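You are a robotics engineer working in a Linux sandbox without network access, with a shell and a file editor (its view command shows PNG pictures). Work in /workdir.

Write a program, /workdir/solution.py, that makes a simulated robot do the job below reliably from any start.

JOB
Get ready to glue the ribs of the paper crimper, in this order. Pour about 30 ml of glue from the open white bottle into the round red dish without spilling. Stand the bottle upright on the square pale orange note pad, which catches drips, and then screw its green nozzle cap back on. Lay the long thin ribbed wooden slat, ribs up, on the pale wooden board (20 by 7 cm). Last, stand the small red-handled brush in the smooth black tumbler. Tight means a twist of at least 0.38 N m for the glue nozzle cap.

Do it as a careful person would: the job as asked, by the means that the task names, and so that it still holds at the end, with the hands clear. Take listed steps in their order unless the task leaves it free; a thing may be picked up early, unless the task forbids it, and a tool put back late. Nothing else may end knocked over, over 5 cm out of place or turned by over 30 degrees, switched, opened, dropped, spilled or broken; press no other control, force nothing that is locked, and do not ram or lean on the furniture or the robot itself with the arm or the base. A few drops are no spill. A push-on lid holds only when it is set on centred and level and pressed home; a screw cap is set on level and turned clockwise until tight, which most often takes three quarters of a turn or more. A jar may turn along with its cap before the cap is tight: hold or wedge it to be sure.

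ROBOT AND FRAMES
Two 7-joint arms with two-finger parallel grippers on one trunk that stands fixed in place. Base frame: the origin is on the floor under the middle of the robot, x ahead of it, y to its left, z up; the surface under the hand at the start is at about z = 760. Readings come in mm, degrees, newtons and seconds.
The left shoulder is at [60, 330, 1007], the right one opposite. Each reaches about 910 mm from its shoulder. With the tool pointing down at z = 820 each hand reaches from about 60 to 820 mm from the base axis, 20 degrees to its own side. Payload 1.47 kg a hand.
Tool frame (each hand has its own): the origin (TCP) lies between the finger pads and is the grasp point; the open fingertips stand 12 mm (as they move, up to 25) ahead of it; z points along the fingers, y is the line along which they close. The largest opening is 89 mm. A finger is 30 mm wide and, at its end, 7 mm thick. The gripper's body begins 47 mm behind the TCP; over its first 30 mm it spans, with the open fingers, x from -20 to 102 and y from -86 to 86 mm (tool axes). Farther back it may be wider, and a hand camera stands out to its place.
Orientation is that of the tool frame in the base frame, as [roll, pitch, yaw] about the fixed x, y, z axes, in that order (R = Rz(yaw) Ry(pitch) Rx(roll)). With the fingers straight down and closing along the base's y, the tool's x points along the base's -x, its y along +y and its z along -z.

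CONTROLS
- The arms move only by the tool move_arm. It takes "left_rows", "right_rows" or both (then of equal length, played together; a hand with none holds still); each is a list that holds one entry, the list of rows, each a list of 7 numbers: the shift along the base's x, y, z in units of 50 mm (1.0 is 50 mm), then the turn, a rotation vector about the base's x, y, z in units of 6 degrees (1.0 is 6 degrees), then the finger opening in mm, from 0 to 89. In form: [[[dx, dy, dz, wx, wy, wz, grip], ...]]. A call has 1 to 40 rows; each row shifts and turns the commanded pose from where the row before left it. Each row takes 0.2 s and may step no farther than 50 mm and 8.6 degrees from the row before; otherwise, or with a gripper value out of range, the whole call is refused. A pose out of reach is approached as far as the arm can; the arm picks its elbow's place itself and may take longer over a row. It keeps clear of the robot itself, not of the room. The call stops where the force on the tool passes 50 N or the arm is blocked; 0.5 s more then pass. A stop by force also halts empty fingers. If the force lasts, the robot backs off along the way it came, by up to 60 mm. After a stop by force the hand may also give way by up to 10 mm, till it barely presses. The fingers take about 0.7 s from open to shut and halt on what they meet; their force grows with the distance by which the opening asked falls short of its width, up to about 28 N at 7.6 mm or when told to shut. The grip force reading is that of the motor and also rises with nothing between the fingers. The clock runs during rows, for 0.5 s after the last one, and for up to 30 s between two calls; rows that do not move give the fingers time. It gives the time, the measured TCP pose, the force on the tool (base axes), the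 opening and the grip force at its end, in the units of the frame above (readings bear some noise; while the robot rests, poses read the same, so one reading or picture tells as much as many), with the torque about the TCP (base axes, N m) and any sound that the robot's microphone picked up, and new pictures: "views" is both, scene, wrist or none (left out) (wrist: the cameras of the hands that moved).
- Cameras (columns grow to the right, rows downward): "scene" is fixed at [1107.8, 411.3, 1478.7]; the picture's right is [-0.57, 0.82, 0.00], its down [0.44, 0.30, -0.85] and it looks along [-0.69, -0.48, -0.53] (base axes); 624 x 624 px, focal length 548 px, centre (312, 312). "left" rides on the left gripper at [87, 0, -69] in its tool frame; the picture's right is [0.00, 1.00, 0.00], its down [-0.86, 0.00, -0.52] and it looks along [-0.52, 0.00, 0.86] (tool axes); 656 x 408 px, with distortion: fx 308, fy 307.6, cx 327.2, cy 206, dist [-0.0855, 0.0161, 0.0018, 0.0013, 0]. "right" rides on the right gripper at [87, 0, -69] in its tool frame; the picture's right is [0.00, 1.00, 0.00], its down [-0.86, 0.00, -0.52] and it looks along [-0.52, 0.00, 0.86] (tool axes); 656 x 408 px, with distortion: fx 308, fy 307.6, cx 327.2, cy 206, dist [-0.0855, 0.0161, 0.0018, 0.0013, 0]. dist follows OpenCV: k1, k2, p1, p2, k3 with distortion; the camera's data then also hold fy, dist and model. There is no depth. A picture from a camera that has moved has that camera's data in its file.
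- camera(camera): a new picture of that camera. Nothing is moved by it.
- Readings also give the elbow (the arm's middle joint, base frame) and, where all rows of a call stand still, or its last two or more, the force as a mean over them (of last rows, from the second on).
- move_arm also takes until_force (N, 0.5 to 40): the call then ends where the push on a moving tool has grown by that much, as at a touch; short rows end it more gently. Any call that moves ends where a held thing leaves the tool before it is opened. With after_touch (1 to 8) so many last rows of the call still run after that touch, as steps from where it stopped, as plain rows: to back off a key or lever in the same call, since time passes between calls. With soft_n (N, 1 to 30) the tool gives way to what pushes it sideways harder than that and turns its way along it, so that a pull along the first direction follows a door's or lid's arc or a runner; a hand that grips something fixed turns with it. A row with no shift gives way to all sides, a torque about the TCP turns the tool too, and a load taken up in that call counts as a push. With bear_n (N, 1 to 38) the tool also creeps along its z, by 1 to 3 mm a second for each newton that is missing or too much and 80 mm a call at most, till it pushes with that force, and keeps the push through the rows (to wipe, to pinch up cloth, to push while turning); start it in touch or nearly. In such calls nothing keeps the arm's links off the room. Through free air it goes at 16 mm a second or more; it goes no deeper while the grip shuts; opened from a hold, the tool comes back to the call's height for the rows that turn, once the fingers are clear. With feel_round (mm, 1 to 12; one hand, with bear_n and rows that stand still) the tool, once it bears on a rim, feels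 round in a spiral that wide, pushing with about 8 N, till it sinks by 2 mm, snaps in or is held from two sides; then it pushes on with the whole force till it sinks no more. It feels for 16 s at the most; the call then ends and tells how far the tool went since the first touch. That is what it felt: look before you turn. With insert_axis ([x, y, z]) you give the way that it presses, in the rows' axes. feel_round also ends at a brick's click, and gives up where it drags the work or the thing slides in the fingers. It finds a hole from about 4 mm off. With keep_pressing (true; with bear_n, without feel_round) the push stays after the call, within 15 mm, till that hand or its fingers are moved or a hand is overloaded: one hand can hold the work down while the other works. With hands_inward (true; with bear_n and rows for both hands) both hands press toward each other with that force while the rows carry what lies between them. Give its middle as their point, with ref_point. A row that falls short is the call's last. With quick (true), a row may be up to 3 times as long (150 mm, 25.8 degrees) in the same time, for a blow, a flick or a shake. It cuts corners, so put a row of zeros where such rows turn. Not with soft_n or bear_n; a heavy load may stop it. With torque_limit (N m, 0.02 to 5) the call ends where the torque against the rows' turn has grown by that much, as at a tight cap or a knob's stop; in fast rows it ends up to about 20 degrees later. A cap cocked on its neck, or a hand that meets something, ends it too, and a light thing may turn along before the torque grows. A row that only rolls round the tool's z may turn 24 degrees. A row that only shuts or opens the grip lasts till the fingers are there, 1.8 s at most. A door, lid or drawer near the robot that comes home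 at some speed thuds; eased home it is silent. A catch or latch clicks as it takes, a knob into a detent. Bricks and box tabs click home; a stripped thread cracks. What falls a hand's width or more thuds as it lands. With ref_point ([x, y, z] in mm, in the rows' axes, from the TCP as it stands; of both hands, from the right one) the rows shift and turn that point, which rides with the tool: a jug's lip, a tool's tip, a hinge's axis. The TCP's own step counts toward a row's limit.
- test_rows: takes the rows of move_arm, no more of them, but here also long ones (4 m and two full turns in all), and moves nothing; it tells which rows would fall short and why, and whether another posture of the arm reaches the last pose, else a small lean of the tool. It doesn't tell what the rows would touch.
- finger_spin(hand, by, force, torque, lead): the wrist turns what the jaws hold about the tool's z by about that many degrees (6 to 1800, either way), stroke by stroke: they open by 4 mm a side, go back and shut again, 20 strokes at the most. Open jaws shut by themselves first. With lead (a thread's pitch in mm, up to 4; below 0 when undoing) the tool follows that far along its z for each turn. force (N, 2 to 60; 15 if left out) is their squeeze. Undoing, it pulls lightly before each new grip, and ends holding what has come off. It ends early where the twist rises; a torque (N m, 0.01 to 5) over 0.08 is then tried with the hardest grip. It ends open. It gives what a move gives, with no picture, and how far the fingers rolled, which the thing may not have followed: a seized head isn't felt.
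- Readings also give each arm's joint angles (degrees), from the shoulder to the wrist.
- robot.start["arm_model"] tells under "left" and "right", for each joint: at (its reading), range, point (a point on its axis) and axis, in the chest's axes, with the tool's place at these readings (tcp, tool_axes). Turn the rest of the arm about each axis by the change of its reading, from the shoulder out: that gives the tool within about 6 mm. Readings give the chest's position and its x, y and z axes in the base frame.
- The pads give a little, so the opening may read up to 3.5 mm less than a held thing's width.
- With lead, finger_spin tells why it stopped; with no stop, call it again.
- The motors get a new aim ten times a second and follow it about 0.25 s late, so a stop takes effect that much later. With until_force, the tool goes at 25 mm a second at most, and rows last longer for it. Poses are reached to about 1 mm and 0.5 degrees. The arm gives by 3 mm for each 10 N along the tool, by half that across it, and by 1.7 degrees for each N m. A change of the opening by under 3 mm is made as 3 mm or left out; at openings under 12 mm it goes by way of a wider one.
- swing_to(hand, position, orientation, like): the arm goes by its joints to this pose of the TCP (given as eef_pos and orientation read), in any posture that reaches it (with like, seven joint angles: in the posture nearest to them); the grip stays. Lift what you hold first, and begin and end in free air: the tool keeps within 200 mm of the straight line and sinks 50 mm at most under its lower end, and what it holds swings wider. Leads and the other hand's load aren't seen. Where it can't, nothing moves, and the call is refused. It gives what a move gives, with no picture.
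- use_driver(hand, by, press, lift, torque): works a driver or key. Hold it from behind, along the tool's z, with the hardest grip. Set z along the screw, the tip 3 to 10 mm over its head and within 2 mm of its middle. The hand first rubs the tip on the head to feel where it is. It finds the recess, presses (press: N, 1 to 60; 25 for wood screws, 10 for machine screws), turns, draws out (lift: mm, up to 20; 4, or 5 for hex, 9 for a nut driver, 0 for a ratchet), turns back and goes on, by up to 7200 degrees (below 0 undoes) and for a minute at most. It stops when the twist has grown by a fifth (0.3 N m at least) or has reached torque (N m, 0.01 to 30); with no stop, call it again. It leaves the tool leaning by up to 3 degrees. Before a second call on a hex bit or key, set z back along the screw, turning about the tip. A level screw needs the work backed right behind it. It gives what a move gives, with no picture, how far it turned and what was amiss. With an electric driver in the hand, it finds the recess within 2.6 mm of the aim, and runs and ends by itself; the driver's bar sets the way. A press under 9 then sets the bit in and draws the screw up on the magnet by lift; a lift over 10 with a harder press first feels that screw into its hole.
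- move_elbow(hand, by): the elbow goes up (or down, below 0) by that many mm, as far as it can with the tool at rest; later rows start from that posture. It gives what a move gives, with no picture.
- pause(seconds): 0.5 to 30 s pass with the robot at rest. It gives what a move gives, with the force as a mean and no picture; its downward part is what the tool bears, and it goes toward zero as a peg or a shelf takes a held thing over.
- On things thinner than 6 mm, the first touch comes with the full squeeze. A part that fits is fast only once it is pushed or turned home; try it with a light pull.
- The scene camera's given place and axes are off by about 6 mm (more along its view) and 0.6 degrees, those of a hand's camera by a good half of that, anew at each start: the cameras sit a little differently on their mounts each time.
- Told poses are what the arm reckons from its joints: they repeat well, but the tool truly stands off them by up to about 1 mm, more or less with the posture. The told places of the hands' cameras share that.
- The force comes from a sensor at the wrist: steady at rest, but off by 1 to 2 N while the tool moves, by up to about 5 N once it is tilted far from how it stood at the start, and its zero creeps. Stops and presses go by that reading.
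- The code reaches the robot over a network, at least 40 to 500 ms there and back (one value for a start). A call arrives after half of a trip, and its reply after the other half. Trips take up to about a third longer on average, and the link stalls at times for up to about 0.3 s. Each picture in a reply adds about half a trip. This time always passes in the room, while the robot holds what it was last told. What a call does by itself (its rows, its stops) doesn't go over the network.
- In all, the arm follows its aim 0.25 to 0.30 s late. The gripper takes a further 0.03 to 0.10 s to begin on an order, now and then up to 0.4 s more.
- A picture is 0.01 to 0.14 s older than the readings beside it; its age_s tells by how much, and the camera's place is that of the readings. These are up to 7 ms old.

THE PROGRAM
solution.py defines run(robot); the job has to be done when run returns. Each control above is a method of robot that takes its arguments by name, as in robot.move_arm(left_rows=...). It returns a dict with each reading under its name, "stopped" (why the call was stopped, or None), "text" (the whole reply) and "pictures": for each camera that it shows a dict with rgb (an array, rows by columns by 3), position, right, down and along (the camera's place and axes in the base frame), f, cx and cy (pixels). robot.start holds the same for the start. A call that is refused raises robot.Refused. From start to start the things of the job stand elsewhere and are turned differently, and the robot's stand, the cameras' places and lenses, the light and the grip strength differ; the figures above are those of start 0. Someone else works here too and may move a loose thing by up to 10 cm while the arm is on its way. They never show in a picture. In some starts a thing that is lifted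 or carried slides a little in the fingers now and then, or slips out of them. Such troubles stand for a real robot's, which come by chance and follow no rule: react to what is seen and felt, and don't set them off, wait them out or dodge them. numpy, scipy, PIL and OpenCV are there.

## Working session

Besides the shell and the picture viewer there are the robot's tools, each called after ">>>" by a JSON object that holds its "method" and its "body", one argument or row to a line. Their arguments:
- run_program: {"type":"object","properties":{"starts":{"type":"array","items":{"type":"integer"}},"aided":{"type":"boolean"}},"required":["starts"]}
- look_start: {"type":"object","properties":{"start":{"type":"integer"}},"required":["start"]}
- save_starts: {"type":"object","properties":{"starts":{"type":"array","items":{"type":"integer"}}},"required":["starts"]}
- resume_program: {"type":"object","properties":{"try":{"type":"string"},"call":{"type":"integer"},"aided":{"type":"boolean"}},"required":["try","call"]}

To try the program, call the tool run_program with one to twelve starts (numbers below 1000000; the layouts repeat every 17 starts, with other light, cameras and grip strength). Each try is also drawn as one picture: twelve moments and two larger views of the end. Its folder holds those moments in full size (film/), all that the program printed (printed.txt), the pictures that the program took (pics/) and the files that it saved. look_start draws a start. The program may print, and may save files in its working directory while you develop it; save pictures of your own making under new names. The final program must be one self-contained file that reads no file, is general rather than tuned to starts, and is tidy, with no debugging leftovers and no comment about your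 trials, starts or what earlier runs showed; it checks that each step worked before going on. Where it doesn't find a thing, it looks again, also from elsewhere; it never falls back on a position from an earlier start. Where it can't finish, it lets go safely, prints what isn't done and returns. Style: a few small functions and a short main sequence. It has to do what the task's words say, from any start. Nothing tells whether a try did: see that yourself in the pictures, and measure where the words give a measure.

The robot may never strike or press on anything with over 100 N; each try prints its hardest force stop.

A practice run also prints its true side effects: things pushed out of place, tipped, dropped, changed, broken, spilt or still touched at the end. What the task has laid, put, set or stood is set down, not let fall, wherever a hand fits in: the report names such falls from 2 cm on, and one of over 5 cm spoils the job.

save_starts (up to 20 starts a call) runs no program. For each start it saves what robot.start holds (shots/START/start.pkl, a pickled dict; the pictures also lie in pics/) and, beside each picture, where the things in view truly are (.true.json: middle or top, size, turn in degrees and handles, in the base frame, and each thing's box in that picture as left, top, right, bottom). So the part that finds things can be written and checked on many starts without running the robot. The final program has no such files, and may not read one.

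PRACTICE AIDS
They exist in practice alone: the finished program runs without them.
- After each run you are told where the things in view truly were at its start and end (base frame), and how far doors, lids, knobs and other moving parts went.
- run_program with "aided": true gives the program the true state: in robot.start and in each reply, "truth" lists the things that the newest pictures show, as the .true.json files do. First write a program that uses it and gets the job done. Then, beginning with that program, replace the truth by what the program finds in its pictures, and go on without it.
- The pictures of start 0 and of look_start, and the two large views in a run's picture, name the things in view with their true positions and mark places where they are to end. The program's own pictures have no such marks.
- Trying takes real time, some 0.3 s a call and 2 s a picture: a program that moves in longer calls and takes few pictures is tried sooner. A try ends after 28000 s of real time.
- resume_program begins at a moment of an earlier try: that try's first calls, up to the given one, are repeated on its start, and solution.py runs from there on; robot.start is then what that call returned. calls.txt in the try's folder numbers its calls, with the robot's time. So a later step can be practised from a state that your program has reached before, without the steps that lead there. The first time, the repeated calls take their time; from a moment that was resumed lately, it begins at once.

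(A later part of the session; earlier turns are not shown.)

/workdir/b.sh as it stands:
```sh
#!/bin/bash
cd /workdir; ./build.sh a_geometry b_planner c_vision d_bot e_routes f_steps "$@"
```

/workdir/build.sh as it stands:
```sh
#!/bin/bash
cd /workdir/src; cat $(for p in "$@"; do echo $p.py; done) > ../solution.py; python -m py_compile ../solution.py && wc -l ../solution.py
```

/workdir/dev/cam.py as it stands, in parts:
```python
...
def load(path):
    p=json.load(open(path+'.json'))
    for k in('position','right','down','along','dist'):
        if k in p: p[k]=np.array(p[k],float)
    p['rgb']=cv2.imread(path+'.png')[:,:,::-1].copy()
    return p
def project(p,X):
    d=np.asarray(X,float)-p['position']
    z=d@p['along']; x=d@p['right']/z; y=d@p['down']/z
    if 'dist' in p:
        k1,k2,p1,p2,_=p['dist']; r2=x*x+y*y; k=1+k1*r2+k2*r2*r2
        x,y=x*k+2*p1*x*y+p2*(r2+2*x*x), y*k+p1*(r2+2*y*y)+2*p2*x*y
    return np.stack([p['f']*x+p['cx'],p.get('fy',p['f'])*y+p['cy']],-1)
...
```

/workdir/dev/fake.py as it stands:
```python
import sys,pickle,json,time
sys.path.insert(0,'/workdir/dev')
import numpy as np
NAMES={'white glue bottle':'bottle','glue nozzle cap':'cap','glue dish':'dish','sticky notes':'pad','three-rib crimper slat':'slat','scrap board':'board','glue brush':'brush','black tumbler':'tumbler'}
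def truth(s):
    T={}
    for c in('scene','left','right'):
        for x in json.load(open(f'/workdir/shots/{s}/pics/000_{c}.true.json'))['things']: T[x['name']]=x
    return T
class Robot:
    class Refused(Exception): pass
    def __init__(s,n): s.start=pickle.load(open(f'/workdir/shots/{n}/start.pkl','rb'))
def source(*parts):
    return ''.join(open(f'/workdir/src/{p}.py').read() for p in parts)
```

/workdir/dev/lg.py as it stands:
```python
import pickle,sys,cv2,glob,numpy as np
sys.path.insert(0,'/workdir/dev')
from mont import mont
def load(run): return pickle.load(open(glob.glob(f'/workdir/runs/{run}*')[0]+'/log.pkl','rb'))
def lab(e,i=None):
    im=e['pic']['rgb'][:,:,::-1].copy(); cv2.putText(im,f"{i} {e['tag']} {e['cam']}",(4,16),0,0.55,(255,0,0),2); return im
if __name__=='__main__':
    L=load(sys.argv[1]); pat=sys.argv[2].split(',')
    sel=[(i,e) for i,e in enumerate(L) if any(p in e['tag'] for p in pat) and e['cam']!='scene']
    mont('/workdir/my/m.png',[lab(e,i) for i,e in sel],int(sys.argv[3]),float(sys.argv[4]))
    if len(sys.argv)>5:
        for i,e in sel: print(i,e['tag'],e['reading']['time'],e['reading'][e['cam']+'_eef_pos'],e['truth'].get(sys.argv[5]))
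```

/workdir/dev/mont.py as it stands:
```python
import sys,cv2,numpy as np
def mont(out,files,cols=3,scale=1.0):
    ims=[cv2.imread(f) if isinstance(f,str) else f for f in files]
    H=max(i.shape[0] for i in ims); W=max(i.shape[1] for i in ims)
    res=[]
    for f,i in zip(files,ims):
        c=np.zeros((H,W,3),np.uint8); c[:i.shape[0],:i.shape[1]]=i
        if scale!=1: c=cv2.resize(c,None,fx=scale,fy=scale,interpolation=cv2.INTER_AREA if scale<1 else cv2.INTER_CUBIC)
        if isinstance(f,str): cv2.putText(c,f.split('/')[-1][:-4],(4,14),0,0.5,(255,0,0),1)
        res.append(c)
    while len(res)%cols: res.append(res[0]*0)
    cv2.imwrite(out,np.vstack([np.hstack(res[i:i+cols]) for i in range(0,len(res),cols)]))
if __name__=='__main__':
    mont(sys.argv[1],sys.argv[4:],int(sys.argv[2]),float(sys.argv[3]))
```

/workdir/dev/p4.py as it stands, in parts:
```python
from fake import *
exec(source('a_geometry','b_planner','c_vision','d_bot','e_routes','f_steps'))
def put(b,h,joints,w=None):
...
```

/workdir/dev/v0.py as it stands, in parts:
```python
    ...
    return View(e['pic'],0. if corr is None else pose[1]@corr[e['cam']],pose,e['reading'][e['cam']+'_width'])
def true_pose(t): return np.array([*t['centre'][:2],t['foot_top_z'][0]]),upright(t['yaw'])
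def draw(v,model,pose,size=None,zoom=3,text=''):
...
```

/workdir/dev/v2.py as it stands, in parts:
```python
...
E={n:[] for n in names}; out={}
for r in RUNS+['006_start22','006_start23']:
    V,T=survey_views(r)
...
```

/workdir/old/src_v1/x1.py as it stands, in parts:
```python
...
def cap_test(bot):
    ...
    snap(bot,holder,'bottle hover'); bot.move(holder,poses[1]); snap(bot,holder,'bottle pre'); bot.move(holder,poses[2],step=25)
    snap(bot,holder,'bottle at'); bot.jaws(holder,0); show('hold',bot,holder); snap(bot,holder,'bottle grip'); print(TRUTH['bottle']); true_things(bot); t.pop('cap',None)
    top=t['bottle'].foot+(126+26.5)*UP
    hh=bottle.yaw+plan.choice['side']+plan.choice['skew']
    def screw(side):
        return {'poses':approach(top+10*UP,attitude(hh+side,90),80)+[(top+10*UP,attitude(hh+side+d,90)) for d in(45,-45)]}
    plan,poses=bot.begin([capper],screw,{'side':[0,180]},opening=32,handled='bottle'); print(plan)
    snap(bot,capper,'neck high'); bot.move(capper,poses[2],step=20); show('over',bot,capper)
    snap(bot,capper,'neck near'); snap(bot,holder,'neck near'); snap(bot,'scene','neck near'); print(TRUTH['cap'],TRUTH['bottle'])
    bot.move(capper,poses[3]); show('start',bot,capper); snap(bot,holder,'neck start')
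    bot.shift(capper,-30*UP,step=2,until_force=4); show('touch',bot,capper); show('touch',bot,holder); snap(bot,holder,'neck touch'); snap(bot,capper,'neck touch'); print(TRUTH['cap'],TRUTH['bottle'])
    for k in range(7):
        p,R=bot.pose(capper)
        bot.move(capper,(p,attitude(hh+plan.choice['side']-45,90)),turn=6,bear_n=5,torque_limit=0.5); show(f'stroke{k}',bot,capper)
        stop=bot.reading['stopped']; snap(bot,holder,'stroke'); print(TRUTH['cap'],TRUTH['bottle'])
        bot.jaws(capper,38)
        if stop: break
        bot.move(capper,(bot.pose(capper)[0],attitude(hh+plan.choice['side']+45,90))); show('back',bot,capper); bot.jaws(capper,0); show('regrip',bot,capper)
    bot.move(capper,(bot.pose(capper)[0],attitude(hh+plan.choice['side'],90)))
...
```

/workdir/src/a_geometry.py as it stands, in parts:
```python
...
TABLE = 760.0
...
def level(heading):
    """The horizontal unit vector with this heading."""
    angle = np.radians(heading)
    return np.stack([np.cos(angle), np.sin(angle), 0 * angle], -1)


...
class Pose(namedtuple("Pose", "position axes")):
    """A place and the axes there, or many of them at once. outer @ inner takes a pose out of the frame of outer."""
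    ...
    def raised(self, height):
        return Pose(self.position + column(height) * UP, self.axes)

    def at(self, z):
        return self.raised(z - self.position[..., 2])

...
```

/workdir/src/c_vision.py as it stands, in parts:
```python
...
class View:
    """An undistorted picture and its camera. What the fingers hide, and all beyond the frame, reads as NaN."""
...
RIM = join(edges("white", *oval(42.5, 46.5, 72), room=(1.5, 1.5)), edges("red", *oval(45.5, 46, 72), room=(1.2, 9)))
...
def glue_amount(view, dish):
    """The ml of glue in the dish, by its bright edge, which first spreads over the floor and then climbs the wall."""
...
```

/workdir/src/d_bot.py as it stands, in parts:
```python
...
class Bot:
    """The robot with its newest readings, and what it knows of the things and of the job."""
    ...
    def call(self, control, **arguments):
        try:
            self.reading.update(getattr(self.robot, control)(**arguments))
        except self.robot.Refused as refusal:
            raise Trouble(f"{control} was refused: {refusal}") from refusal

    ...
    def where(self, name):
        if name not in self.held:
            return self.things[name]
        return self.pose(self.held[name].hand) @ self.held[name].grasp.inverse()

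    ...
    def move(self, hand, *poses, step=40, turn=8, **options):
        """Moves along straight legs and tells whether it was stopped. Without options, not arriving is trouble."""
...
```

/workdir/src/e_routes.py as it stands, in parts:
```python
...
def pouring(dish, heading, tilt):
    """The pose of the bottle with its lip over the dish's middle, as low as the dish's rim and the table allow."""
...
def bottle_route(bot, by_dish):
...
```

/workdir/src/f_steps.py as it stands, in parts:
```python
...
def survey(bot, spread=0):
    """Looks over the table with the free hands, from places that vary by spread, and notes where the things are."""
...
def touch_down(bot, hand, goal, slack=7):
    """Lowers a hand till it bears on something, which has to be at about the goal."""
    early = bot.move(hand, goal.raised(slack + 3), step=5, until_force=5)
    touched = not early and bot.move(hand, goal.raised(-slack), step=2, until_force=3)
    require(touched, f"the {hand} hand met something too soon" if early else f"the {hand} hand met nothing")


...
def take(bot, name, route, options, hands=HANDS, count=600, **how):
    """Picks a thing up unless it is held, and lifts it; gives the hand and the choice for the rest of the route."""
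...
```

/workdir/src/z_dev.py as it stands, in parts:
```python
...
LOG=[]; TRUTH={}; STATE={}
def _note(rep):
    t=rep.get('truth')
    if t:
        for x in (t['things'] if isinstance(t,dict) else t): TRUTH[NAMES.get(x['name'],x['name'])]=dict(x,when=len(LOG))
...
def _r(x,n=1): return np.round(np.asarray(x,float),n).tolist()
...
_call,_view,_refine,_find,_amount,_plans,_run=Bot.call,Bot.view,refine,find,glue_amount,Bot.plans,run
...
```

```bash
cd /workdir; head -150 runs/008_start0/printed.txt | cut -c1-230
```

```text
[ 14 t=  19.5] find bottle score 0.64/357 [503.0, 29.0, 760.0] -225.0 err [-1.2, 1.2, 0.0] yaw -4 tilt 0/0
[ 14 t=  19.5] find bottle score 0.37/350 [502.0, 24.0, 770.0] 85.0 err [-2.0, -3.6, 10.0] yaw -54 tilt 0/0
[ 14 t=  19.5] find cap score 0.75/107 [409.0, -49.0, 760.0] 0.0 err [-0.7, 1.1, 0.0] yaw 0 tilt 0/0
[ 14 t=  19.5] find dish score 0.60/114 [281.0, 25.0, 760.0] 0.0 err [-0.2, 0.0, 0.0] yaw 0 tilt 0/0
[ 14 t=  19.5] find pad score 0.84/111 [419.0, 133.0, 760.0] 2.0 err [-0.7, -0.0, -0.0] yaw 0 tilt 0/0
[ 14 t=  19.5] find tumbler score 0.64/47 [412.0, 242.0, 760.0] 0.0 err [-1.1, 0.8, -0.5] yaw -0 tilt 0/0
[ 14 t=  19.5] find board score 0.71/189 [561.0, -148.0, 760.0] -259.0 err [-0.3, 1.6, 0.0] yaw -0 tilt 0/0
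[ 14 t=  19.5] find slat score 0.75/210 [709.0, -299.0, 760.0] 87.0 err [0.6, 1.8, 0.5] yaw 0 tilt 0/0
[ 14 t=  19.5] find slat score 0.71/208 [705.0, -290.0, 772.0] 87.0 err [-2.7, 11.1, 12.5] yaw 0 tilt 0/0
[ 14 t=  19.5] find brush score 0.73/61 [276.0, -162.0, 760.0] -72.0 err [-0.5, 1.5, 0.0] yaw -0 tilt 0/0
[ 14 t=  19.5] survey bottle score 0.59/359 moved [-0.2, -0.1, 0.0] [0.0, 0.0, 2.0] err [-1.1, 1.2, 0.0] yaw -3 tilt 0/0
[ 14 t=  19.5] pour_glue/take/swing plan 0.6 right {'side': 0, 'skew': -5, 'pitch': 25, 'spout': 100, 'stand': 80} [155.0, -70.0, -102.0, 64.0, -2.0, 94.0, -93.0]
[ 16 t=  45.8] pour_glue/take/seize/watch bottle score 0.61/80 moved [-1.6, -0.4, 0.0] [0.0, 0.0, -0.0] err [0.4, 0.3, 0.0] yaw -3 tilt 0/0
[ 18 t=  47.8] pour_glue/take/seize/watch bottle score 0.67/74 moved [0.4, 0.4, 0.0] [0.0, 0.0, 1.0] err [-0.2, 0.3, 0.0] yaw -2 tilt 0/0
[ 20 t=  49.0] pour_glue/take/seize/watch bottle score 0.67/70 moved [0.1, -0.2, 0.0] [0.0, 0.0, 1.0] err [-0.1, 0.5, 0.0] yaw -1 tilt 0/0
[ 22 t=  50.2] pour_glue/take/seize/watch bottle score 0.60/67 moved [0.1, 0.5, 0.0] [0.0, 0.0, -1.0] err [-0.5, 0.2, 0.0] yaw -2 tilt 0/0
[ 24 t=  53.4] pour_glue/take/seize/jaws right [503.2, 28.5, 815.9] [179.0, -65.1, 132.6] F [0.5, -0.1, -0.3] T [0.03, 0.07, 0.02] w 39.1 
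[ 26 t=  55.5] pour_glue/take/regard bottle score 0.40/43 moved [2.5, -0.0, -1.9] [-0.0, -1.0, 0.0] err [-0.6, 0.7, -2.0] yaw -9 tilt 1/0
[ 29 t=  60.7] pour_glue/watch dish score 0.53/47 moved [-0.9, -0.2, 0.0] [0.0, 0.0, 0.0] err [-1.1, -0.2, 0.0] yaw -0 tilt 0/0
[ 31 t=  62.0] pour_glue/watch dish score 0.41/39 moved [0.2, 0.4, 0.0] [0.0, 0.0, 2.0] err [-1.0, 0.2, 0.0] yaw 0 tilt 0/0
[ 32 t=  62.0] pour_glue/regard bottle score 0.39/43 moved [0.5, 0.0, 0.1] [-0.0, -0.0, -0.0] err [0.0, -0.1, -2.8] yaw -14 tilt 55/56
[ 34 t=  63.8] glue 4.8 tilt 56.4 rim 0.62 [279.9, 25.0, 760.9] 57
[ 36 t=  64.8] glue 0.0 tilt 57.0 rim 0.62 [280.2, 25.1, 761.2] 58
[ 38 t=  65.8] glue 0.0 tilt 57.0 rim 0.62 [280.3, 25.3, 761.1] 58
[ 40 t=  67.1] glue 0.0 tilt 57.5 rim 0.62 [280.1, 25.4, 761.2] 58
[ 42 t=  68.1] glue 0.0 tilt 58.1 rim 0.62 [280.1, 25.3, 761.2] 59
[ 44 t=  69.1] glue 0.0 tilt 58.1 rim 0.61 [280.0, 25.1, 760.9] 59
[ 46 t=  70.1] glue 0.0 tilt 58.6 rim 0.62 [280.2, 25.2, 761.0] 60
[ 48 t=  71.1] glue 0.0 tilt 58.5 rim 0.62 [280.1, 25.0, 761.1] 60
[ 50 t=  72.3] glue 0.0 tilt 59.7 rim 0.61 [280.1, 25.4, 761.1] 61
[ 52 t=  73.3] glue 0.0 tilt 59.6 rim 0.62 [280.1, 25.2, 761.3] 61
[ 54 t=  74.3] glue 0.0 tilt 59.8 rim 0.62 [280.3, 25.2, 761.2] 61
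[ 56 t=  75.5] glue 0.0 tilt 60.4 rim 0.61 [280.2, 25.0, 761.1] 61
[ 58 t=  76.5] glue 0.0 tilt 60.9 rim 0.61 [280.0, 25.3, 761.1] 62
[ 60 t=  77.5] glue 0.0 tilt 60.8 rim 0.61 [280.1, 25.4, 761.1] 62
[ 62 t=  78.8] glue 0.0 tilt 61.6 rim 0.60 [279.9, 25.4, 761.1] 63
[ 64 t=  79.8] glue 0.0 tilt 61.6 rim 0.61 [280.3, 25.6, 760.8] 63
[ 66 t=  81.0] glue 0.0 tilt 61.8 rim 0.61 [280.2, 25.4, 761.1] 63
[ 68 t=  82.2] glue 0.0 tilt 62.4 rim 0.61 [280.1, 25.5, 761.2] 63
[ 70 t=  83.2] glue 0.0 tilt 63.1 rim 0.60 [280.4, 25.4, 760.8] 64
[ 72 t=  84.2] glue 0.0 tilt 62.9 rim 0.60 [280.0, 25.5, 761.1] 64
[ 74 t=  85.4] glue 0.0 tilt 63.5 rim 0.60 [280.1, 25.5, 761.1] 65
[ 76 t=  86.4] glue 0.0 tilt 64.0 rim 0.60 [280.1, 25.5, 760.7] 65
[ 78 t=  87.6] glue 0.0 tilt 64.1 rim 0.60 [280.3, 25.5, 760.9] 65
[ 80 t=  88.8] glue 0.0 tilt 64.5 rim 0.60 [280.2, 25.3, 760.9] 66
[ 82 t=  89.8] glue 0.0 tilt 65.0 rim 0.59 [280.1, 25.6, 761.0] 66
[ 84 t=  90.9] glue 0.0 tilt 65.0 rim 0.60 [280.1, 25.4, 761.1] 66
[ 86 t=  92.1] glue 0.0 tilt 65.6 rim 0.59 [280.3, 25.5, 760.9] 67
[ 88 t=  93.1] glue 0.0 tilt 66.1 rim 0.59 [280.3, 25.5, 760.8] 67
[ 90 t=  94.1] glue 0.0 tilt 66.2 rim 0.59 [279.8, 25.2, 761.1] 67
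[ 92 t=  95.3] glue 0.0 tilt 66.5 rim 0.59 [280.1, 25.4, 760.9] 68
[ 94 t=  96.5] glue 0.0 tilt 67.2 rim 0.59 [280.1, 25.6, 761.0] 68
[ 96 t=  97.5] glue 0.0 tilt 67.2 rim 0.59 [280.1, 25.6, 761.0] 68
[ 98 t=  98.5] glue 0.0 tilt 67.7 rim 0.59 [279.9, 25.5, 760.7] 69
[100 t=  99.5] glue 0.0 tilt 67.6 rim 0.59 [279.9, 25.4, 760.9] 69
[102 t= 100.7] glue 0.0 tilt 68.6 rim 0.59 [280.0, 25.7, 761.1] 70
[104 t= 101.8] glue 0.0 tilt 68.8 rim 0.59 [280.2, 25.7, 761.1] 70
[106 t= 102.8] glue 0.0 tilt 69.0 rim 0.58 [279.7, 25.4, 760.7] 70
[108 t= 104.0] glue 0.0 tilt 69.7 rim 0.59 [280.1, 25.6, 761.0] 71
[110 t= 105.0] glue 0.0 tilt 69.7 rim 0.59 [280.0, 25.7, 761.1] 71
[112 t= 106.0] glue 0.0 tilt 69.9 rim 0.59 [280.2, 25.6, 760.8] 71
[114 t= 107.2] glue 0.0 tilt 70.8 rim 0.58 [280.0, 25.6, 760.9] 72
[116 t= 108.2] glue 0.0 tilt 70.8 rim 0.58 [279.9, 25.9, 761.2] 72
[118 t= 109.2] glue 0.0 tilt 70.8 rim 0.58 [280.2, 25.6, 761.0] 72
[120 t= 110.4] glue 0.0 tilt 71.8 rim 0.58 [280.1, 25.7, 761.1] 73
[122 t= 111.4] glue 0.0 tilt 71.8 rim 0.57 [280.0, 25.8, 761.1] 73
[124 t= 112.4] glue 0.0 tilt 72.4 rim 0.57 [280.0, 25.9, 761.1] 73
[126 t= 113.4] glue 0.0 tilt 72.4 rim 0.55 [280.2, 25.6, 761.2] 73
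[128 t= 114.6] glue 0.0 tilt 73.0 rim 0.57 [280.3, 25.7, 761.0] 74
[130 t= 115.6] glue 0.0 tilt 73.0 rim 0.58 [280.3, 25.9, 761.2] 74
[132 t= 116.8] glue 0.0 tilt 73.9 rim 0.56 [280.1, 25.7, 760.8] 75
[134 t= 117.9] glue 0.0 tilt 73.8 rim 0.55 [280.1, 25.5, 761.1] 75
[136 t= 119.1] glue 0.0 tilt 74.3 rim 0.55 [280.0, 25.6, 760.8] 75
[138 t= 120.1] glue 0.0 tilt 74.9 rim 0.55 [280.2, 25.8, 761.2] 76
[140 t= 121.1] glue 0.0 tilt 74.9 rim 0.55 [280.3, 25.6, 761.1] 76
[142 t= 122.1] glue 0.0 tilt 75.4 rim 0.54 [280.1, 25.7, 761.0] 76
[144 t= 123.1] glue 0.0 tilt 75.4 rim 0.54 [280.1, 25.4, 760.8] 76
[146 t= 124.3] glue 0.0 tilt 76.5 rim 0.54 [280.2, 25.6, 760.9] 77
[148 t= 125.4] glue 0.0 tilt 76.5 rim 0.54 [280.2, 25.6, 761.0] 77
[150 t= 126.6] glue 12.8 tilt 76.6 rim 0.55 [280.0, 25.8, 760.9] 78
[152 t= 127.8] glue 0.0 tilt 77.1 rim 0.54 [280.0, 25.5, 761.0] 78
[154 t= 128.8] glue 0.0 tilt 77.6 rim 0.53 [280.4, 25.7, 760.6] 79
[156 t= 129.9] glue 0.0 tilt 77.5 rim 0.53 [280.2, 25.5, 761.1] 79
[158 t= 131.1] glue 0.0 tilt 78.2 rim 0.54 [280.2, 25.8, 761.0] 79
[160 t= 132.3] glue 0.0 tilt 78.8 rim 0.53 [280.1, 25.7, 760.8] 80
[162 t= 133.3] glue 0.8 tilt 78.8 rim 0.54 [280.1, 25.6, 760.8] 80
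[164 t= 134.4] glue 1.1 tilt 79.0 rim 0.54 [280.3, 25.4, 760.6] 80
[166 t= 135.6] glue 1.4 tilt 79.6 rim 0.53 [280.1, 25.5, 760.7] 81
[168 t= 136.6] glue 2.0 tilt 80.2 rim 0.54 [280.2, 25.4, 760.7] 81
[170 t= 137.6] glue 3.2 tilt 80.2 rim 0.53 [280.2, 25.6, 760.8] 81
[172 t= 138.9] glue 3.5 tilt 80.4 rim 0.54 [280.4, 25.4, 760.7] 81
[174 t= 140.1] glue 4.9 tilt 81.0 rim 0.53 [280.0, 25.9, 760.8] 82
[176 t= 141.1] glue 6.5 tilt 81.4 rim 0.53 [279.9, 25.7, 760.8] 82
[178 t= 142.1] glue 6.4 tilt 81.7 rim 0.53 [280.1, 25.5, 760.8] 83
[180 t= 143.2] glue 7.7 tilt 82.1 rim 0.52 [280.1, 25.6, 760.7] 83
[182 t= 144.2] glue 8.7 tilt 82.1 rim 0.54 [280.0, 25.6, 760.8] 83
[184 t= 145.4] glue 9.9 tilt 82.9 rim 0.53 [280.4, 25.6, 760.9] 84
[186 t= 146.4] glue 11.0 tilt 83.3 rim 0.52 [280.4, 25.8, 760.9] 84
[188 t= 147.4] glue 12.9 tilt 83.4 rim 0.52 [280.2, 25.8, 760.8] 84
[190 t= 148.5] glue 15.5 tilt 83.3 rim 0.54 [280.3, 25.6, 760.7] 84
[192 t= 149.7] glue 18.2 tilt 84.5 rim 0.52 [280.1, 26.2, 761.0] 85
[194 t= 150.7] glue 20.0 tilt 84.5 rim 0.51 [280.2, 26.1, 760.9] 85
[196 t= 151.8] glue 20.5 tilt 84.9 rim 0.50 [279.9, 25.6, 760.7] 86
[198 t= 152.8] glue 20.9 tilt 84.9 rim 0.52 [280.3, 25.9, 760.8] 86
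[200 t= 154.0] glue 21.5 tilt 85.7 rim 0.51 [280.2, 25.8, 760.7] 87
[202 t= 155.0] glue 21.3 tilt 85.6 rim 0.51 [280.3, 25.6, 760.8] 87
[204 t= 156.2] glue 22.0 tilt 86.5 rim 0.51 [280.2, 25.7, 760.8] 88
[206 t= 157.3] glue 22.0 tilt 86.5 rim 0.49 [280.4, 25.7, 760.9] 88
[208 t= 158.3] glue 22.0 tilt 87.2 rim 0.51 [280.5, 25.6, 760.6] 88
[210 t= 159.3] glue 22.7 tilt 87.2 rim 0.49 [280.2, 25.7, 760.7] 88
[212 t= 160.3] glue 22.7 tilt 87.6 rim 0.51 [280.3, 25.7, 761.0] 89
[214 t= 161.3] glue 22.7 tilt 87.6 rim 0.50 [280.4, 25.8, 760.7] 89
[216 t= 162.6] glue 23.6 tilt 88.4 rim 0.49 [280.3, 25.7, 760.7] 89
[218 t= 163.6] glue 24.5 tilt 88.9 rim 0.49 [280.2, 25.8, 760.7] 90
[220 t= 164.6] glue 26.3 tilt 88.9 rim 0.49 [280.2, 25.9, 760.7] 90
[222 t= 165.8] glue 27.2 tilt 89.1 rim 0.49 [280.1, 25.7, 760.8] 90
[224 t= 167.1] glue 29.0 tilt 90.0 rim 0.48 [280.4, 25.7, 760.7] 91
[226 t= 168.1] glue 30.8 tilt 90.0 rim 0.48 [280.3, 25.6, 760.7] 91
[230 t= 177.4] stand_bottle/take plan 0.1 right {'side': 0, 'skew': 0, 'pitch': 25, 'spout': -160, 'stand': 110} [107.0, -62.0, -74.0, 164.0, 1.0, 10.0, -72.0]
[232 t= 178.4] stand_bottle/take/regard bottle score 0.36/43 moved [-0.1, -0.0, -0.9] [-0.0, 0.0, 0.0] err [-0.4, 1.9, -2.2] yaw -8 tilt 1/1
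[234 t= 180.9] stand_bottle/regard bottle score 0.41/45 moved [1.0, -0.0, 1.1] [-0.0, -0.0, -0.0] err [-0.3, 2.2, -1.9] yaw -8 tilt 0/1
[237 t= 186.8] stand_bottle/touch_down/move right [419.6, 130.7, 830.5] [178.8, -63.8, 111.3] F [0.0, -0.2, 0.4] T [-0.01, 0.07, 0.05] w 39.1 stopped in row 7 (right hand): the force on the tool changed by as much as was asked; th
[237 t= 186.8] stand_bottle/watch_from_aside/swing plan 1.7 left {'heading': -130, 'pitch': 40, 'distance': 330} [135.0, -85.0, -110.0, 59.0, -2.0, 115.0, -111.0]
[239 t= 190.2] stand_bottle/watch_from_aside/watch pad score 0.31/28 moved [-0.3, 1.3, 0.0] [0.0, 0.0, -2.0] err [-1.1, 1.3, -0.0] yaw -1 tilt 0/0
[243 t= 196.4] stand_bottle/watch bottle score 0.47/75 moved [-5.8, 0.7, 0.0] [0.0, 0.0, 1.0] err [-0.9, 0.8, 0.0] yaw -9 tilt 0/0
[246 t= 201.6] screw_cap/plan_holds plan 8.2 left {'side': 0, 'skew': -15, 'pitch': 18} [73.0, 64.0, -44.0, 42.0, -18.0, 135.0, 119.0]
[246 t= 201.6] screw_cap/plan_holds plan 3.2 right {'side': 180} [53.0, 21.0, -2.0, 82.0, 1.0, 77.0, -90.0]
[246 t= 201.6] screw_cap/plan_holds plan 0.5 right {'side': 0, 'skew': 0, 'pitch': 15} [75.0, 36.0, -72.0, 113.0, 96.0, 112.0, -131.0]
[246 t= 201.6] screw_cap/plan_holds plan 0.6 left {'side': 0} [127.0, -64.0, -63.0, 118.0, -54.0, 99.0, 51.0]
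[246 t= 201.6] screw_cap/take/swing plan 0.2 left {'heading': -10} [62.0, 8.0, -15.0, 101.0, 2.0, 72.0, 36.0]
[248 t= 206.0] screw_cap/take/seize/watch cap score 0.51/32 moved [-1.1, 0.5, 0.0] [0.0, 0.0, -0.0] err [-1.8, 1.5, 0.0] yaw 0 tilt 0/0
[250 t= 208.7] screw_cap/take/seize/watch cap score 0.50/32 moved [0.9, -0.5, 0.0] [0.0, 0.0, -0.0] err [-1.0, 1.1, 0.0] yaw 0 tilt 0/0
[252 t= 209.9] screw_cap/take/seize/watch cap score 0.48/32 moved [0.4, -0.3, 0.0] [0.0, 0.0, -1.0] err [-0.6, 0.7, 0.0] yaw -0 tilt 0/0
[254 t= 211.1] screw_cap/take/seize/watch cap score 0.44/32 moved [0.4, -0.1, 0.0] [0.0, 0.0, -0.0] err [-0.2, 0.6, 0.0] yaw 0 tilt 0/0
[256 t= 214.0] screw_cap/take/seize/jaws left [409.6, -49.6, 786.7] [179.9, -0.1, -10.3] F [0.3, 0.0, 0.2] T [-0.01, 0.04, 0.0] w 29.2 
[258 t= 216.5] screw_cap/take/regard cap score 0.29/20 moved [-0.7, 0.0, -0.2] [-0.0, 0.0, -0.0] err [-1.1, 1.0, -1.0] yaw 0 tilt 0/0
[259 t= 219.4] screw_cap/plan_holds plan 0.5 right {'side': 0, 'skew': 0, 'pitch': 15} [-17.0, 19.0, 38.0, 114.0, 68.0, 75.0, -126.0]
[259 t= 219.4] screw_cap/plan_holds plan 0.6 left {'side': 0} [73.0, -16.0, -39.0, 122.0, -11.0, 70.0, 15.0]
[261 t= 223.3] screw_cap/seize/watch bottle score 0.45/86 moved [-0.9, -0.9, 0.0] [0.0, 0.0, 2.0] err [0.2, 0.3, 0.0] yaw -7 tilt 0/0
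[263 t= 225.3] screw_cap/seize/watch bottle score 0.58/71 moved [0.1, 0.2, 0.0] [0.0, 0.0, -0.0] err [0.0, 0.3, 0.0] yaw -7 tilt 0/0
[265 t= 226.5] screw_cap/seize/watch bottle score 0.56/69 moved [0.2, -0.1, 0.0] [0.0, 0.0, 0.0] err [0.1, 0.6, 0.0] yaw -7 tilt 0/0
[267 t= 227.7] screw_cap/seize/watch bottle score 0.52/66 moved [-0.2, 0.0, 0.0] [0.0, 0.0, 1.0] err [0.1, 0.4, 0.0] yaw -6 tilt 0/0
[269 t= 230.4] screw_cap/seize/jaws right [424.6, 117.7, 822.0] [-179.7, -75.1, 113.7] F [0.3, 0.0, -0.1] T [0.03, 0.03, 0.01] w 39.4 
[270 t= 230.4] screw_cap/watch bottle score 0.44/48 moved [-0.8, 1.0, 0.0] [0.0, 0.0, -1.0] err [-0.4, -0.7, 0.0] yaw -7 tilt 0/0
[270 t= 230.4] screw_cap/swing plan 1.0 left {'side': 0} [73.0, -16.0, -39.0, 122.0, -10.0, 70.0, 17.0]
[272 t= 232.6] screw_cap/set_cap_on/regard cap score 0.31/20 moved [-1.4, -0.0, 1.6] [0.0, 1.0, -0.0] err [-2.0, 1.3, -2.2] yaw 0 tilt 2/1
[274 t= 234.8] screw_cap/set_cap_on bottle score 0.48/48 moved [1.0, -0.4, 0.0] [0.0, 0.0, 0.0] err [-0.5, 0.3, 0.0] yaw -7 tilt 0/0
[275 t= 234.8] screw_cap/set_cap_on/regard cap score 0.31/20 moved [-0.6, 0.0, -0.4] [-0.0, 0.0, -0.0] err [-2.4, 1.3, -2.7] yaw -0 tilt 0/1
[277 t= 236.2] screw_cap/set_cap_on bottle score 0.48/48 moved [-0.3, -0.5, 0.0] [0.0, 0.0, 0.0] err [0.1, 0.2, 0.0] yaw -7 tilt 0/0
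[279 t= 238.8] screw_cap/set_cap_on/touch_down/move left [422.8, 125.1, 919.7] [179.9, -2.3, -21.4] F [0.1, 0.5, 0.9] T [-0.08, 0.04, 0.01] w 29.2 stopped in row 3 (left hand): the force on the tool changed by as much as was asked
```

View /workdir/runs/008_start0/film.png

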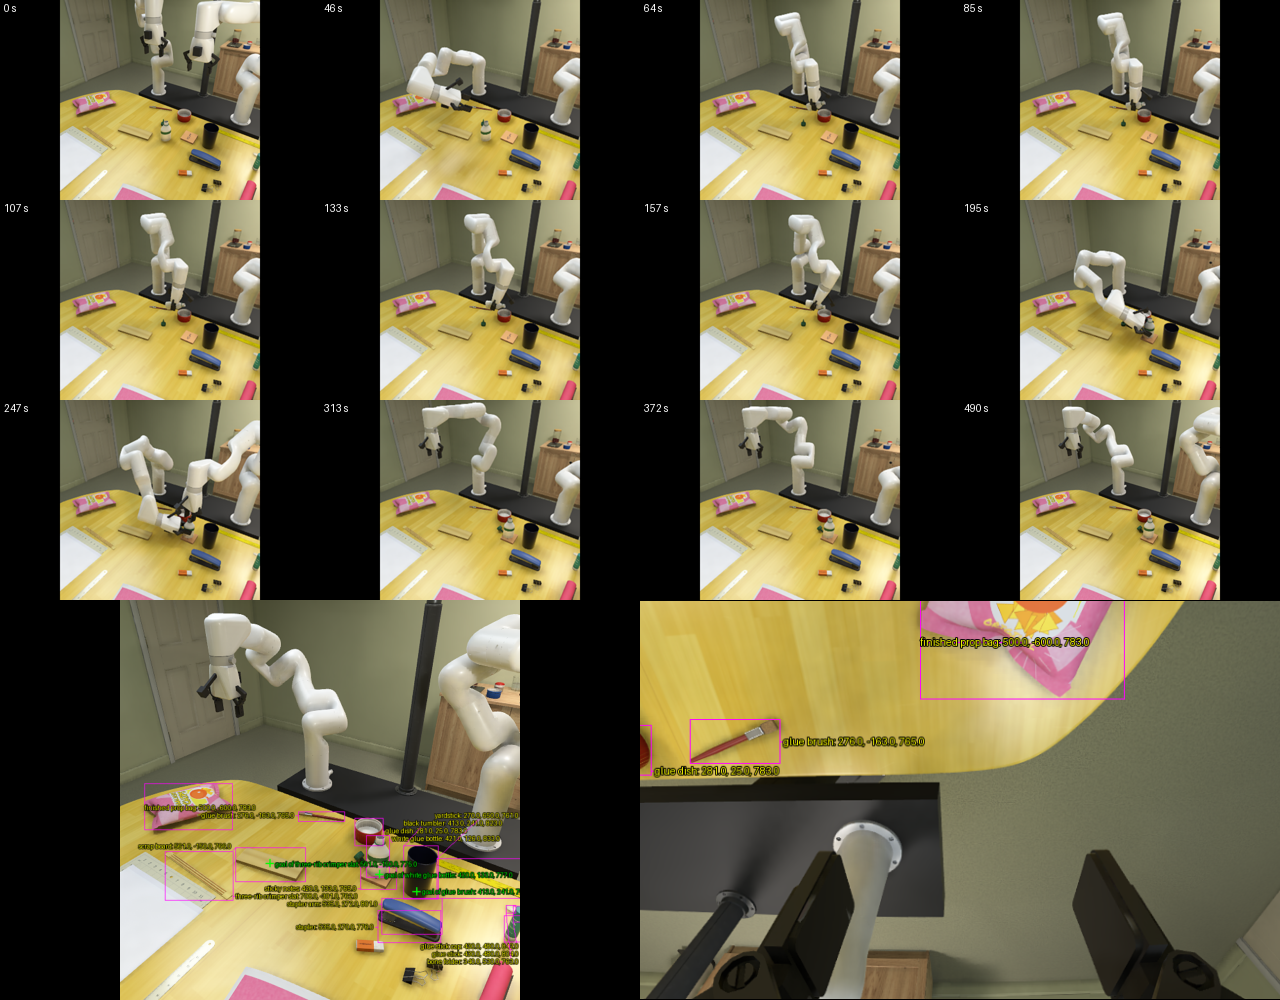

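```bash
cd /workdir && sed -n '150,200p' runs/008_start0/printed.txt | grep -v "find " | cut -c1-260; cat runs/008_start0/calls.txt | sed -n '225,243p' | cut -c1-200; ls runs/008_start0/pics | sed -n '225,250p' | tr '\n' ' '
```

```text
[279 t= 238.8] screw_cap/set_cap_on/touch_down/move left [422.8, 125.1, 919.7] [179.9, -2.3, -21.4] F [0.1, 0.5, 0.9] T [-0.08, 0.04, 0.01] w 29.2 stopped in row 3 (left hand): the force on the tool changed by as much as was asked; the c
[280 t= 243.0] screw_cap/tighten/move left [421.3, 124.4, 919.4] [179.7, -1.6, -111.0] F [-0.4, -0.6, 3.8] T [0.06, 0.07, 0.02] w 29.2 
[281 t= 244.0] screw_cap/tighten/jaws left [420.7, 125.2, 917.2] [179.7, -1.6, -111.1] F [0.2, 0.5, 0.0] T [-0.07, 0.02, 0.01] w 40.5  heard: thud
[282 t= 247.1] screw_cap/tighten/move left [423.9, 125.4, 919.6] [180.0, -2.1, -21.4] F [0.6, 0.6, 0.2] T [-0.1, 0.08, 0.01] w 40.5 
[283 t= 248.5] screw_cap/tighten/jaws left [424.0, 125.4, 920.6] [180.0, -2.1, -21.3] F [0.3, 0.7, 3.4] T [-0.03, 0.12, 0.0] w 0.0 
[284 t= 249.6] screw_cap/tighten/move left [423.4, 124.3, 920.7] [-180.0, -2.0, -25.8] F [0.6, 0.6, 1.0] T [-0.05, 0.09, 0.0] w 0.0 stopped in row 3 (left hand): the held thing left the tool; the commanded pose is now the 
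[285 t= 250.8] screw_cap/tighten/jaws left [423.4, 124.4, 920.6] [-180.0, -2.0, -25.9] F [0.5, 0.3, 0.0] T [-0.05, 0.07, 0.01] w 40.1 
[286 t= 251.8] screw_cap/tighten/move left [422.9, 124.8, 919.5] [180.0, -2.0, -21.1] F [0.0, 0.7, 0.2] T [-0.11, 0.0, 0.0] w 40.1 
[287 t= 253.2] screw_cap/tighten/jaws left [423.2, 125.2, 920.4] [180.0, -2.0, -21.1] F [0.4, 0.7, 2.9] T [0.01, 0.11, 0.0] w 0.0 
[288 t= 255.4] screw_cap/tighten/move left [422.4, 123.7, 920.8] [179.6, -1.9, -34.1] F [0.6, 0.3, 1.0] T [0.02, 0.12, 0.01] w 0.0 stopped in row 9 (left hand): the held thing left the tool; the commanded pose is now the 
[289 t= 256.6] screw_cap/tighten/jaws left [422.4, 123.7, 920.7] [179.7, -1.9, -34.1] F [0.4, 0.3, -0.2] T [-0.05, 0.06, 0.0] w 40.1 
[297 t= 266.2] screw_cap/watch cap score 0.24/30 moved [-10.5, 0.5, 0.0] [0.0, 0.0, -1.0] err [25.8, 47.4, 136.0] yaw -0 tilt 0/113
screw_cap: the cap is not where it was
[319 t= 290.9] survey bottle score 0.56/283 moved [-0.3, 0.0, 0.0] [0.0, 0.0, -1.0] err [-0.6, 0.6, -0.0] yaw -1 tilt 0/0
[319 t= 290.9] screw_cap/plan_holds plan 1.6 right {'side': 0, 'skew': 0, 'pitch': 15} [4.0, 24.0, 15.0, 102.0, 66.0, 87.0, -126.0]
screw_cap: the hands cannot both reach the bottle
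[339 t= 331.9] survey bottle score 0.54/267 moved [-0.3, 0.1, 0.0] [0.0, 0.0, -2.0] err [-0.4, 0.8, -0.0] yaw -1 tilt 0/0
[339 t= 331.9] screw_cap/plan_holds plan 1.6 right {'side': 0, 'skew': 0, 'pitch': 15} [8.0, 24.0, 10.0, 102.0, 68.0, 89.0, -127.0]
screw_cap: the hands cannot both reach the bottle
[359 t= 372.1] survey bottle score 0.55/283 moved [-0.0, 0.1, 0.0] [0.0, 0.0, -4.0] err [-0.8, 0.9, 0.0] yaw -5 tilt 0/0
[359 t= 372.1] screw_cap/plan_holds plan 6.4 left {'side': 0, 'skew': -20, 'pitch': 18} [82.0, 72.0, -71.0, 48.0, -1.0, 129.0, 107.0]
[359 t= 372.1] screw_cap/plan_holds plan 1.7 right {'side': 0, 'skew': 0, 'pitch': 15} [39.0, 21.0, -27.0, 108.0, 79.0, 95.0, -130.0]
screw_cap: the hands cannot both reach the bottle
225 168.1 s move_arm
226 168.1 s camera
227 170.1 s move_arm
228 173.7 s pause
229 174.8 s move_arm
230 177.4 s move_arm
231 178.4 s move_arm
232 178.5 s camera
233 180.9 s move_arm
234 180.9 s camera
235 182.5 s move_arm
236 184.9 s move_arm
237 186.8 s move_arm
238 190.2 s swing_to
239 190.3 s camera
240 193.7 s swing_to
241 194.9 s move_arm
242 196.4 s move_arm
243 196.5 s camera
247_right.json 247_right.png 249_right.json 249_right.png 256_right.json 256_right.png 258_right.json 258_right.png 264_left.json 264_left.png 269_right.json 269_right.png 275_left.json 275_left.png 277_left.json 277_left.png 279_left.json 279_left.png 281_left.json 281_left.png 285_left.json 285_left.png 289_right.json 289_right.png 291_right.json 291_right.png 
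```

```bash
cd /workdir && cat > dev/r.py <<'EOF'
import sys,glob,pickle,time; sys.path.insert(0,'/workdir/dev')
from fake import source
from mont import mont
import cam
exec(source('a_geometry','b_planner','c_vision','d_bot','e_routes','f_steps'))
np.set_printoptions(precision=2,suppress=True,linewidth=170)
def load(run):
    d=glob.glob(f'/workdir/runs/{run}*')[0]; L=pickle.load(open(d+'/log.pkl','rb')); F=sorted(glob.glob(d+'/pics/*.png'))
    F=[f for f in F if not f.split('/')[-1].startswith('000_')]
    assert len(F)==len(L),(len(F),len(L))
    for e,f in zip(L,F): e['file']=f; e['tool']=Pose(*e['tool'])
    return L
def view(e): return View(cam.load(e['file'][:-4]),e['position'],e['tool'],e['width'])
def lab(e):
    im=cv2.imread(e['file']); cv2.putText(im,f"{e['n']} {e['tag'][-45:]} {e['hand']}",(4,18),0,0.6,(255,0,0),2); return im
def draw(v,items,size=None,text='',crop=True):
    im=v.rgb[:,:,::-1].clip(0,255).astype(np.uint8); im[np.isnan(v.veil)]//=2; im[np.isnan(v.veil),0]+=60; H,W=im.shape[:2]; P=[]
    for model,pose in items:
        eye=pose[1].T@(v.position-pose[0]); s=((eye-model.point)*model.front).sum(1)>0; b=((eye-model.point)*model.back).sum(1)>0
        P.append(v.project(pose[0]+model.point[s!=b]@pose[1].T))
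    px=np.vstack(P); ok=(px[:,0]>0)&(px[:,0]<W)&(px[:,1]>0)&(px[:,1]<H); size=size or 300
    if not ok.any(): return np.zeros((size,size,3),np.uint8)
    lo,hi=px[ok].min(0),px[ok].max(0); c=(lo+hi)/2; half=(hi-lo).max()/2+14; k=size/2/half
    out=cv2.warpAffine(im,np.array([[k,0,size/2-k*c[0]],[0,k,size/2-k*c[1]]]),(size,size),flags=cv2.INTER_CUBIC)
    for pts,col in zip(P,[(255,0,255),(0,0,255),(255,255,0)]):
        for p in pts: cv2.circle(out,tuple(((p-c)*k*16+size*8).astype(int)),22,col,-1,cv2.LINE_AA,4)
    cv2.putText(out,text,(3,14),0,0.45,(255,255,255),3);cv2.putText(out,text,(3,14),0,0.45,(0,0,0),1); return out
if __name__=='__main__':
    L=load(sys.argv[1]); pat=sys.argv[2].split(',')
    sel=[e for e in L if any((p.isdigit() and e['n']==int(p)) or (not p.isdigit() and p in e['tag']) for p in pat)]
    mont('/workdir/my/m.png',[lab(e) for e in sel],int(sys.argv[3]),float(sys.argv[4]))
EOF
cd dev; python - <<'EOF'
from r import *
L=load('008')
for e in L:
    if 250<e['n']<300: t=e['truth']['cap']; print(e['n'],e['tag'],e['tool'].position,t['centre'],t['foot_top_z'],t['tilt'],t['when'],L.index(e) if 0 else '')
ims=[lab(e) for e in L if e['n'] in(258,270,274,277,297,226)]
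import lg
for i,e in enumerate(lg.load('006_start22')):
    if e['tag'] in('neck near','neck start','neck touch') and e['cam']=='left': ims.append(lg.lab(e,i))
mont('/workdir/my/m.png',ims,3,0.8)
EOF
```

```text
252 screw_cap/take/seize/watch [410.  -49.1 851.8] [410.0, -50.0, 783.0] [760.0, 806.0] 0 117 
254 screw_cap/take/seize/watch [409.  -48.8 821.5] [410.0, -50.0, 783.0] [760.0, 806.0] 0 118 
258 screw_cap/take/regard [409.3 -49.3 986.9] [410.0, -50.0, 984.0] [961.0, 1007.0] 0 119 
261 screw_cap/seize/watch [ 458.3   27.6 1009.9] [331.0, 499.0, 1097.0] [1074.0, 1120.0] 0 120 
263 screw_cap/seize/watch [463.4  28.4 847.6] [331.0, 499.0, 1097.0] [1074.0, 1120.0] 0 121 
265 screw_cap/seize/watch [449.5  59.1 838.9] [331.0, 499.0, 1097.0] [1074.0, 1120.0] 0 122 
267 screw_cap/seize/watch [438.6  85.6 831.4] [331.0, 499.0, 1097.0] [1074.0, 1120.0] 0 123 
270 screw_cap/watch [424.6 117.7 822. ] [331.0, 499.0, 1097.0] [1074.0, 1120.0] 0 124 
272 screw_cap/set_cap_on/regard [ 421.1  123.6 1010. ] [422.0, 123.0, 1010.0] [986.0, 1033.0] 1 125 
274 screw_cap/set_cap_on [421.1 126.5 967. ] [422.0, 126.0, 967.0] [943.0, 990.0] 1 126 
275 screw_cap/set_cap_on/regard [421.1 126.5 967. ] [422.0, 126.0, 967.0] [943.0, 990.0] 1 127 
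277 screw_cap/set_cap_on [422.  125.1 931.4] [423.0, 125.0, 931.0] [908.0, 954.0] 1 128 
297 screw_cap/watch [464.2  29.7 848.3] [399.0, 69.0, 771.0] [746.0, 795.0] 113 129 
```

View /workdir/my/m.png

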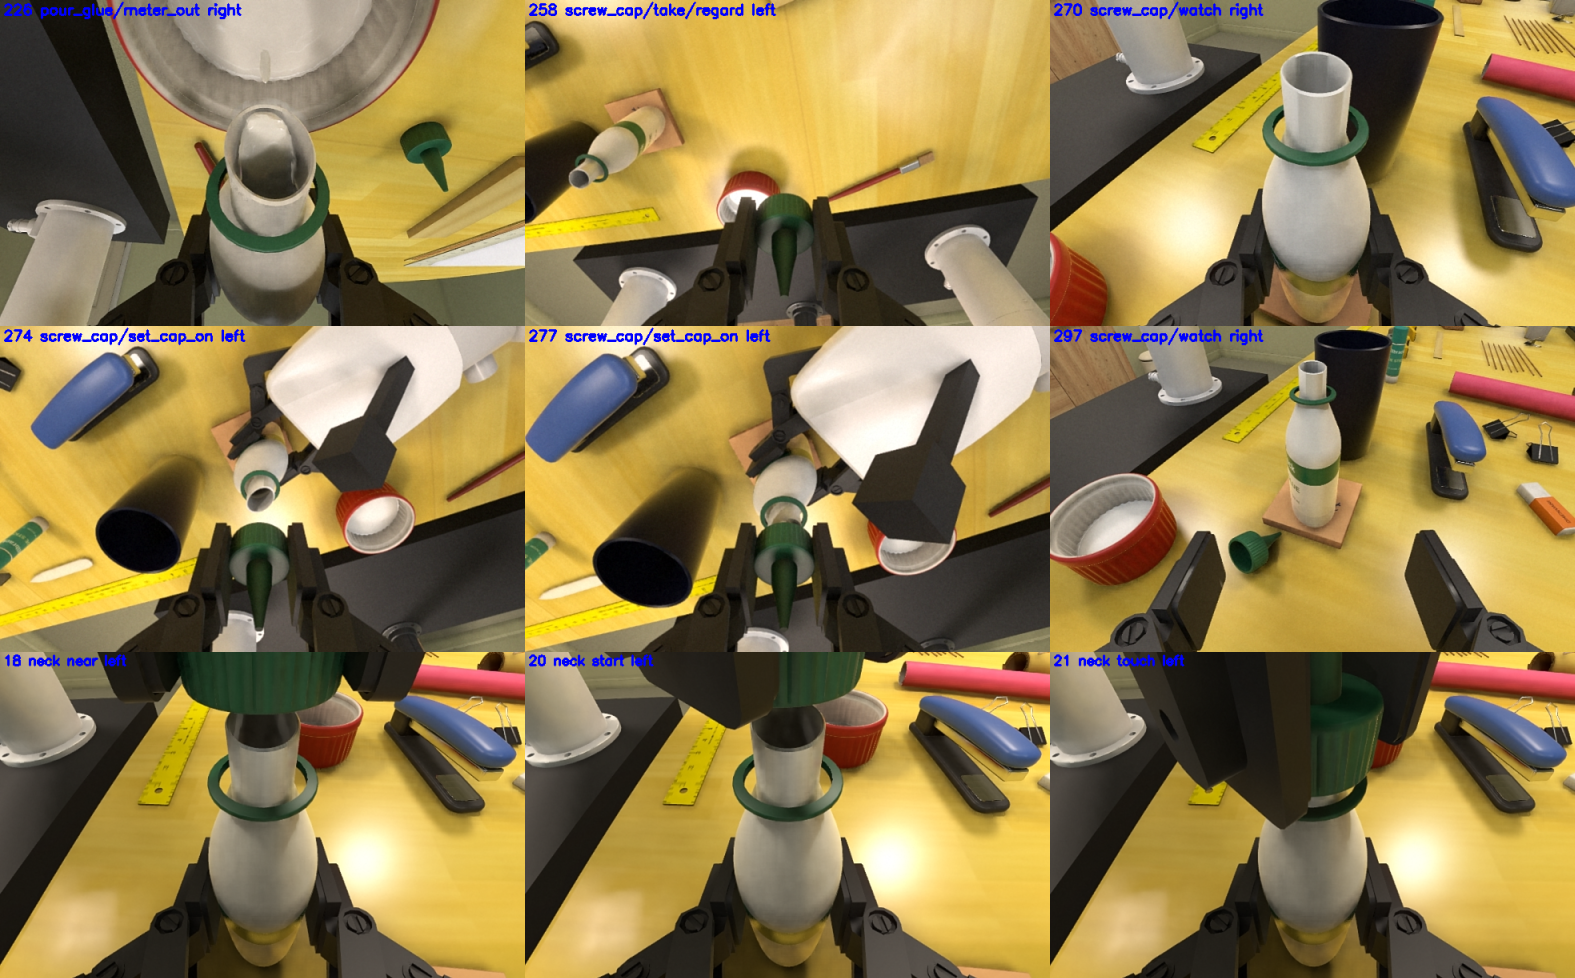

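```bash
cd /workdir && cat > src/x3.py <<'EOF'

def run(robot):
    bot=Bot(robot); STATE['bot']=bot; _note(robot.start); survey(bot)
    route, options = bottle_route(bot, True); hand, choice = take(bot, "bottle", route, options, count=1500, into="dish")
    high=bot.pose(hand); home=bot.where('bottle').at(TABLE)@bot.held['bottle'].grasp
    dish=bot.things['dish']; spout=choice['spout']; aim=Pose(dish.position+15*level(spout),dish.axes)
    def f(): bot.call('pause',seconds=0.6); return bot.reading[hand+'_mean force'][2]
    def row(dz,g): bot.call('move_arm',**{hand+'_rows':[[[0,0,dz/50,0,0,0,g]]]})
    def weigh(n=7):
        bot.move(hand,home.raised(20),step=25); touch_down(bot,hand,home); W=[]; row(0,46); a=f()
        for i in range(n):
            row(0,0); row(3,0); b=f(); row(-2.8,0); row(0,46); c=f(); W.append((a+c)/2-b); a=c
        row(0,0); print('WEIGHT',_r(W,2),round(np.mean(W),3),round(np.std(W)/n**.5,3)); bot.move(hand,high,step=25)
    def tip(t,lift=0,turn=6,at=aim): bot.move(hand,pouring(at,spout,t).raised(5+lift)@bot.held['bottle'].grasp,step=25,turn=turn)
    def look():
        v=bot.view(hand); d=_refine([v],RIM,dish,(4,4,2,0,0,0),16).pose; glue_amount(v,d)
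    over=route(**choice).carry[1]
    weigh(10); last=76
    for t in (82,84,86,88,90,93):
        bot.move(hand,over,step=25,turn=6); tip(55,40); tip(70); tip(last,turn=3); tip(t,turn=0.25); last=t
        for k in range(3): bot.call('pause',seconds=2); look()
        tip(55); bot.call('pause',seconds=3); tip(55,0,at=dish); look(); tip(55,40); bot.move(hand,over,step=25,turn=6); bot.move(hand,high,step=25,turn=6)
        weigh(10 if t==93 else 6)
    dump=Pose(np.array([380,25,TABLE+45.]),dish.axes)
    bot.move(hand,over,step=25,turn=6); tip(55,40,at=dump)
    for t in (80,95,105,115,125):
        with suppress(Trouble): tip(t,at=dump,turn=3)
        bot.call('pause',seconds=3)
    bot.call('pause',seconds=5); look(); tip(90,at=dump); tip(55,40,at=dump); bot.move(hand,over,step=25,turn=6); bot.move(hand,high,step=25,turn=6); weigh(10)
    pickle.dump(LOG,open('log.pkl','wb'))
EOF
./b.sh z_dev x3
```

```text
1239 ../solution.py
```

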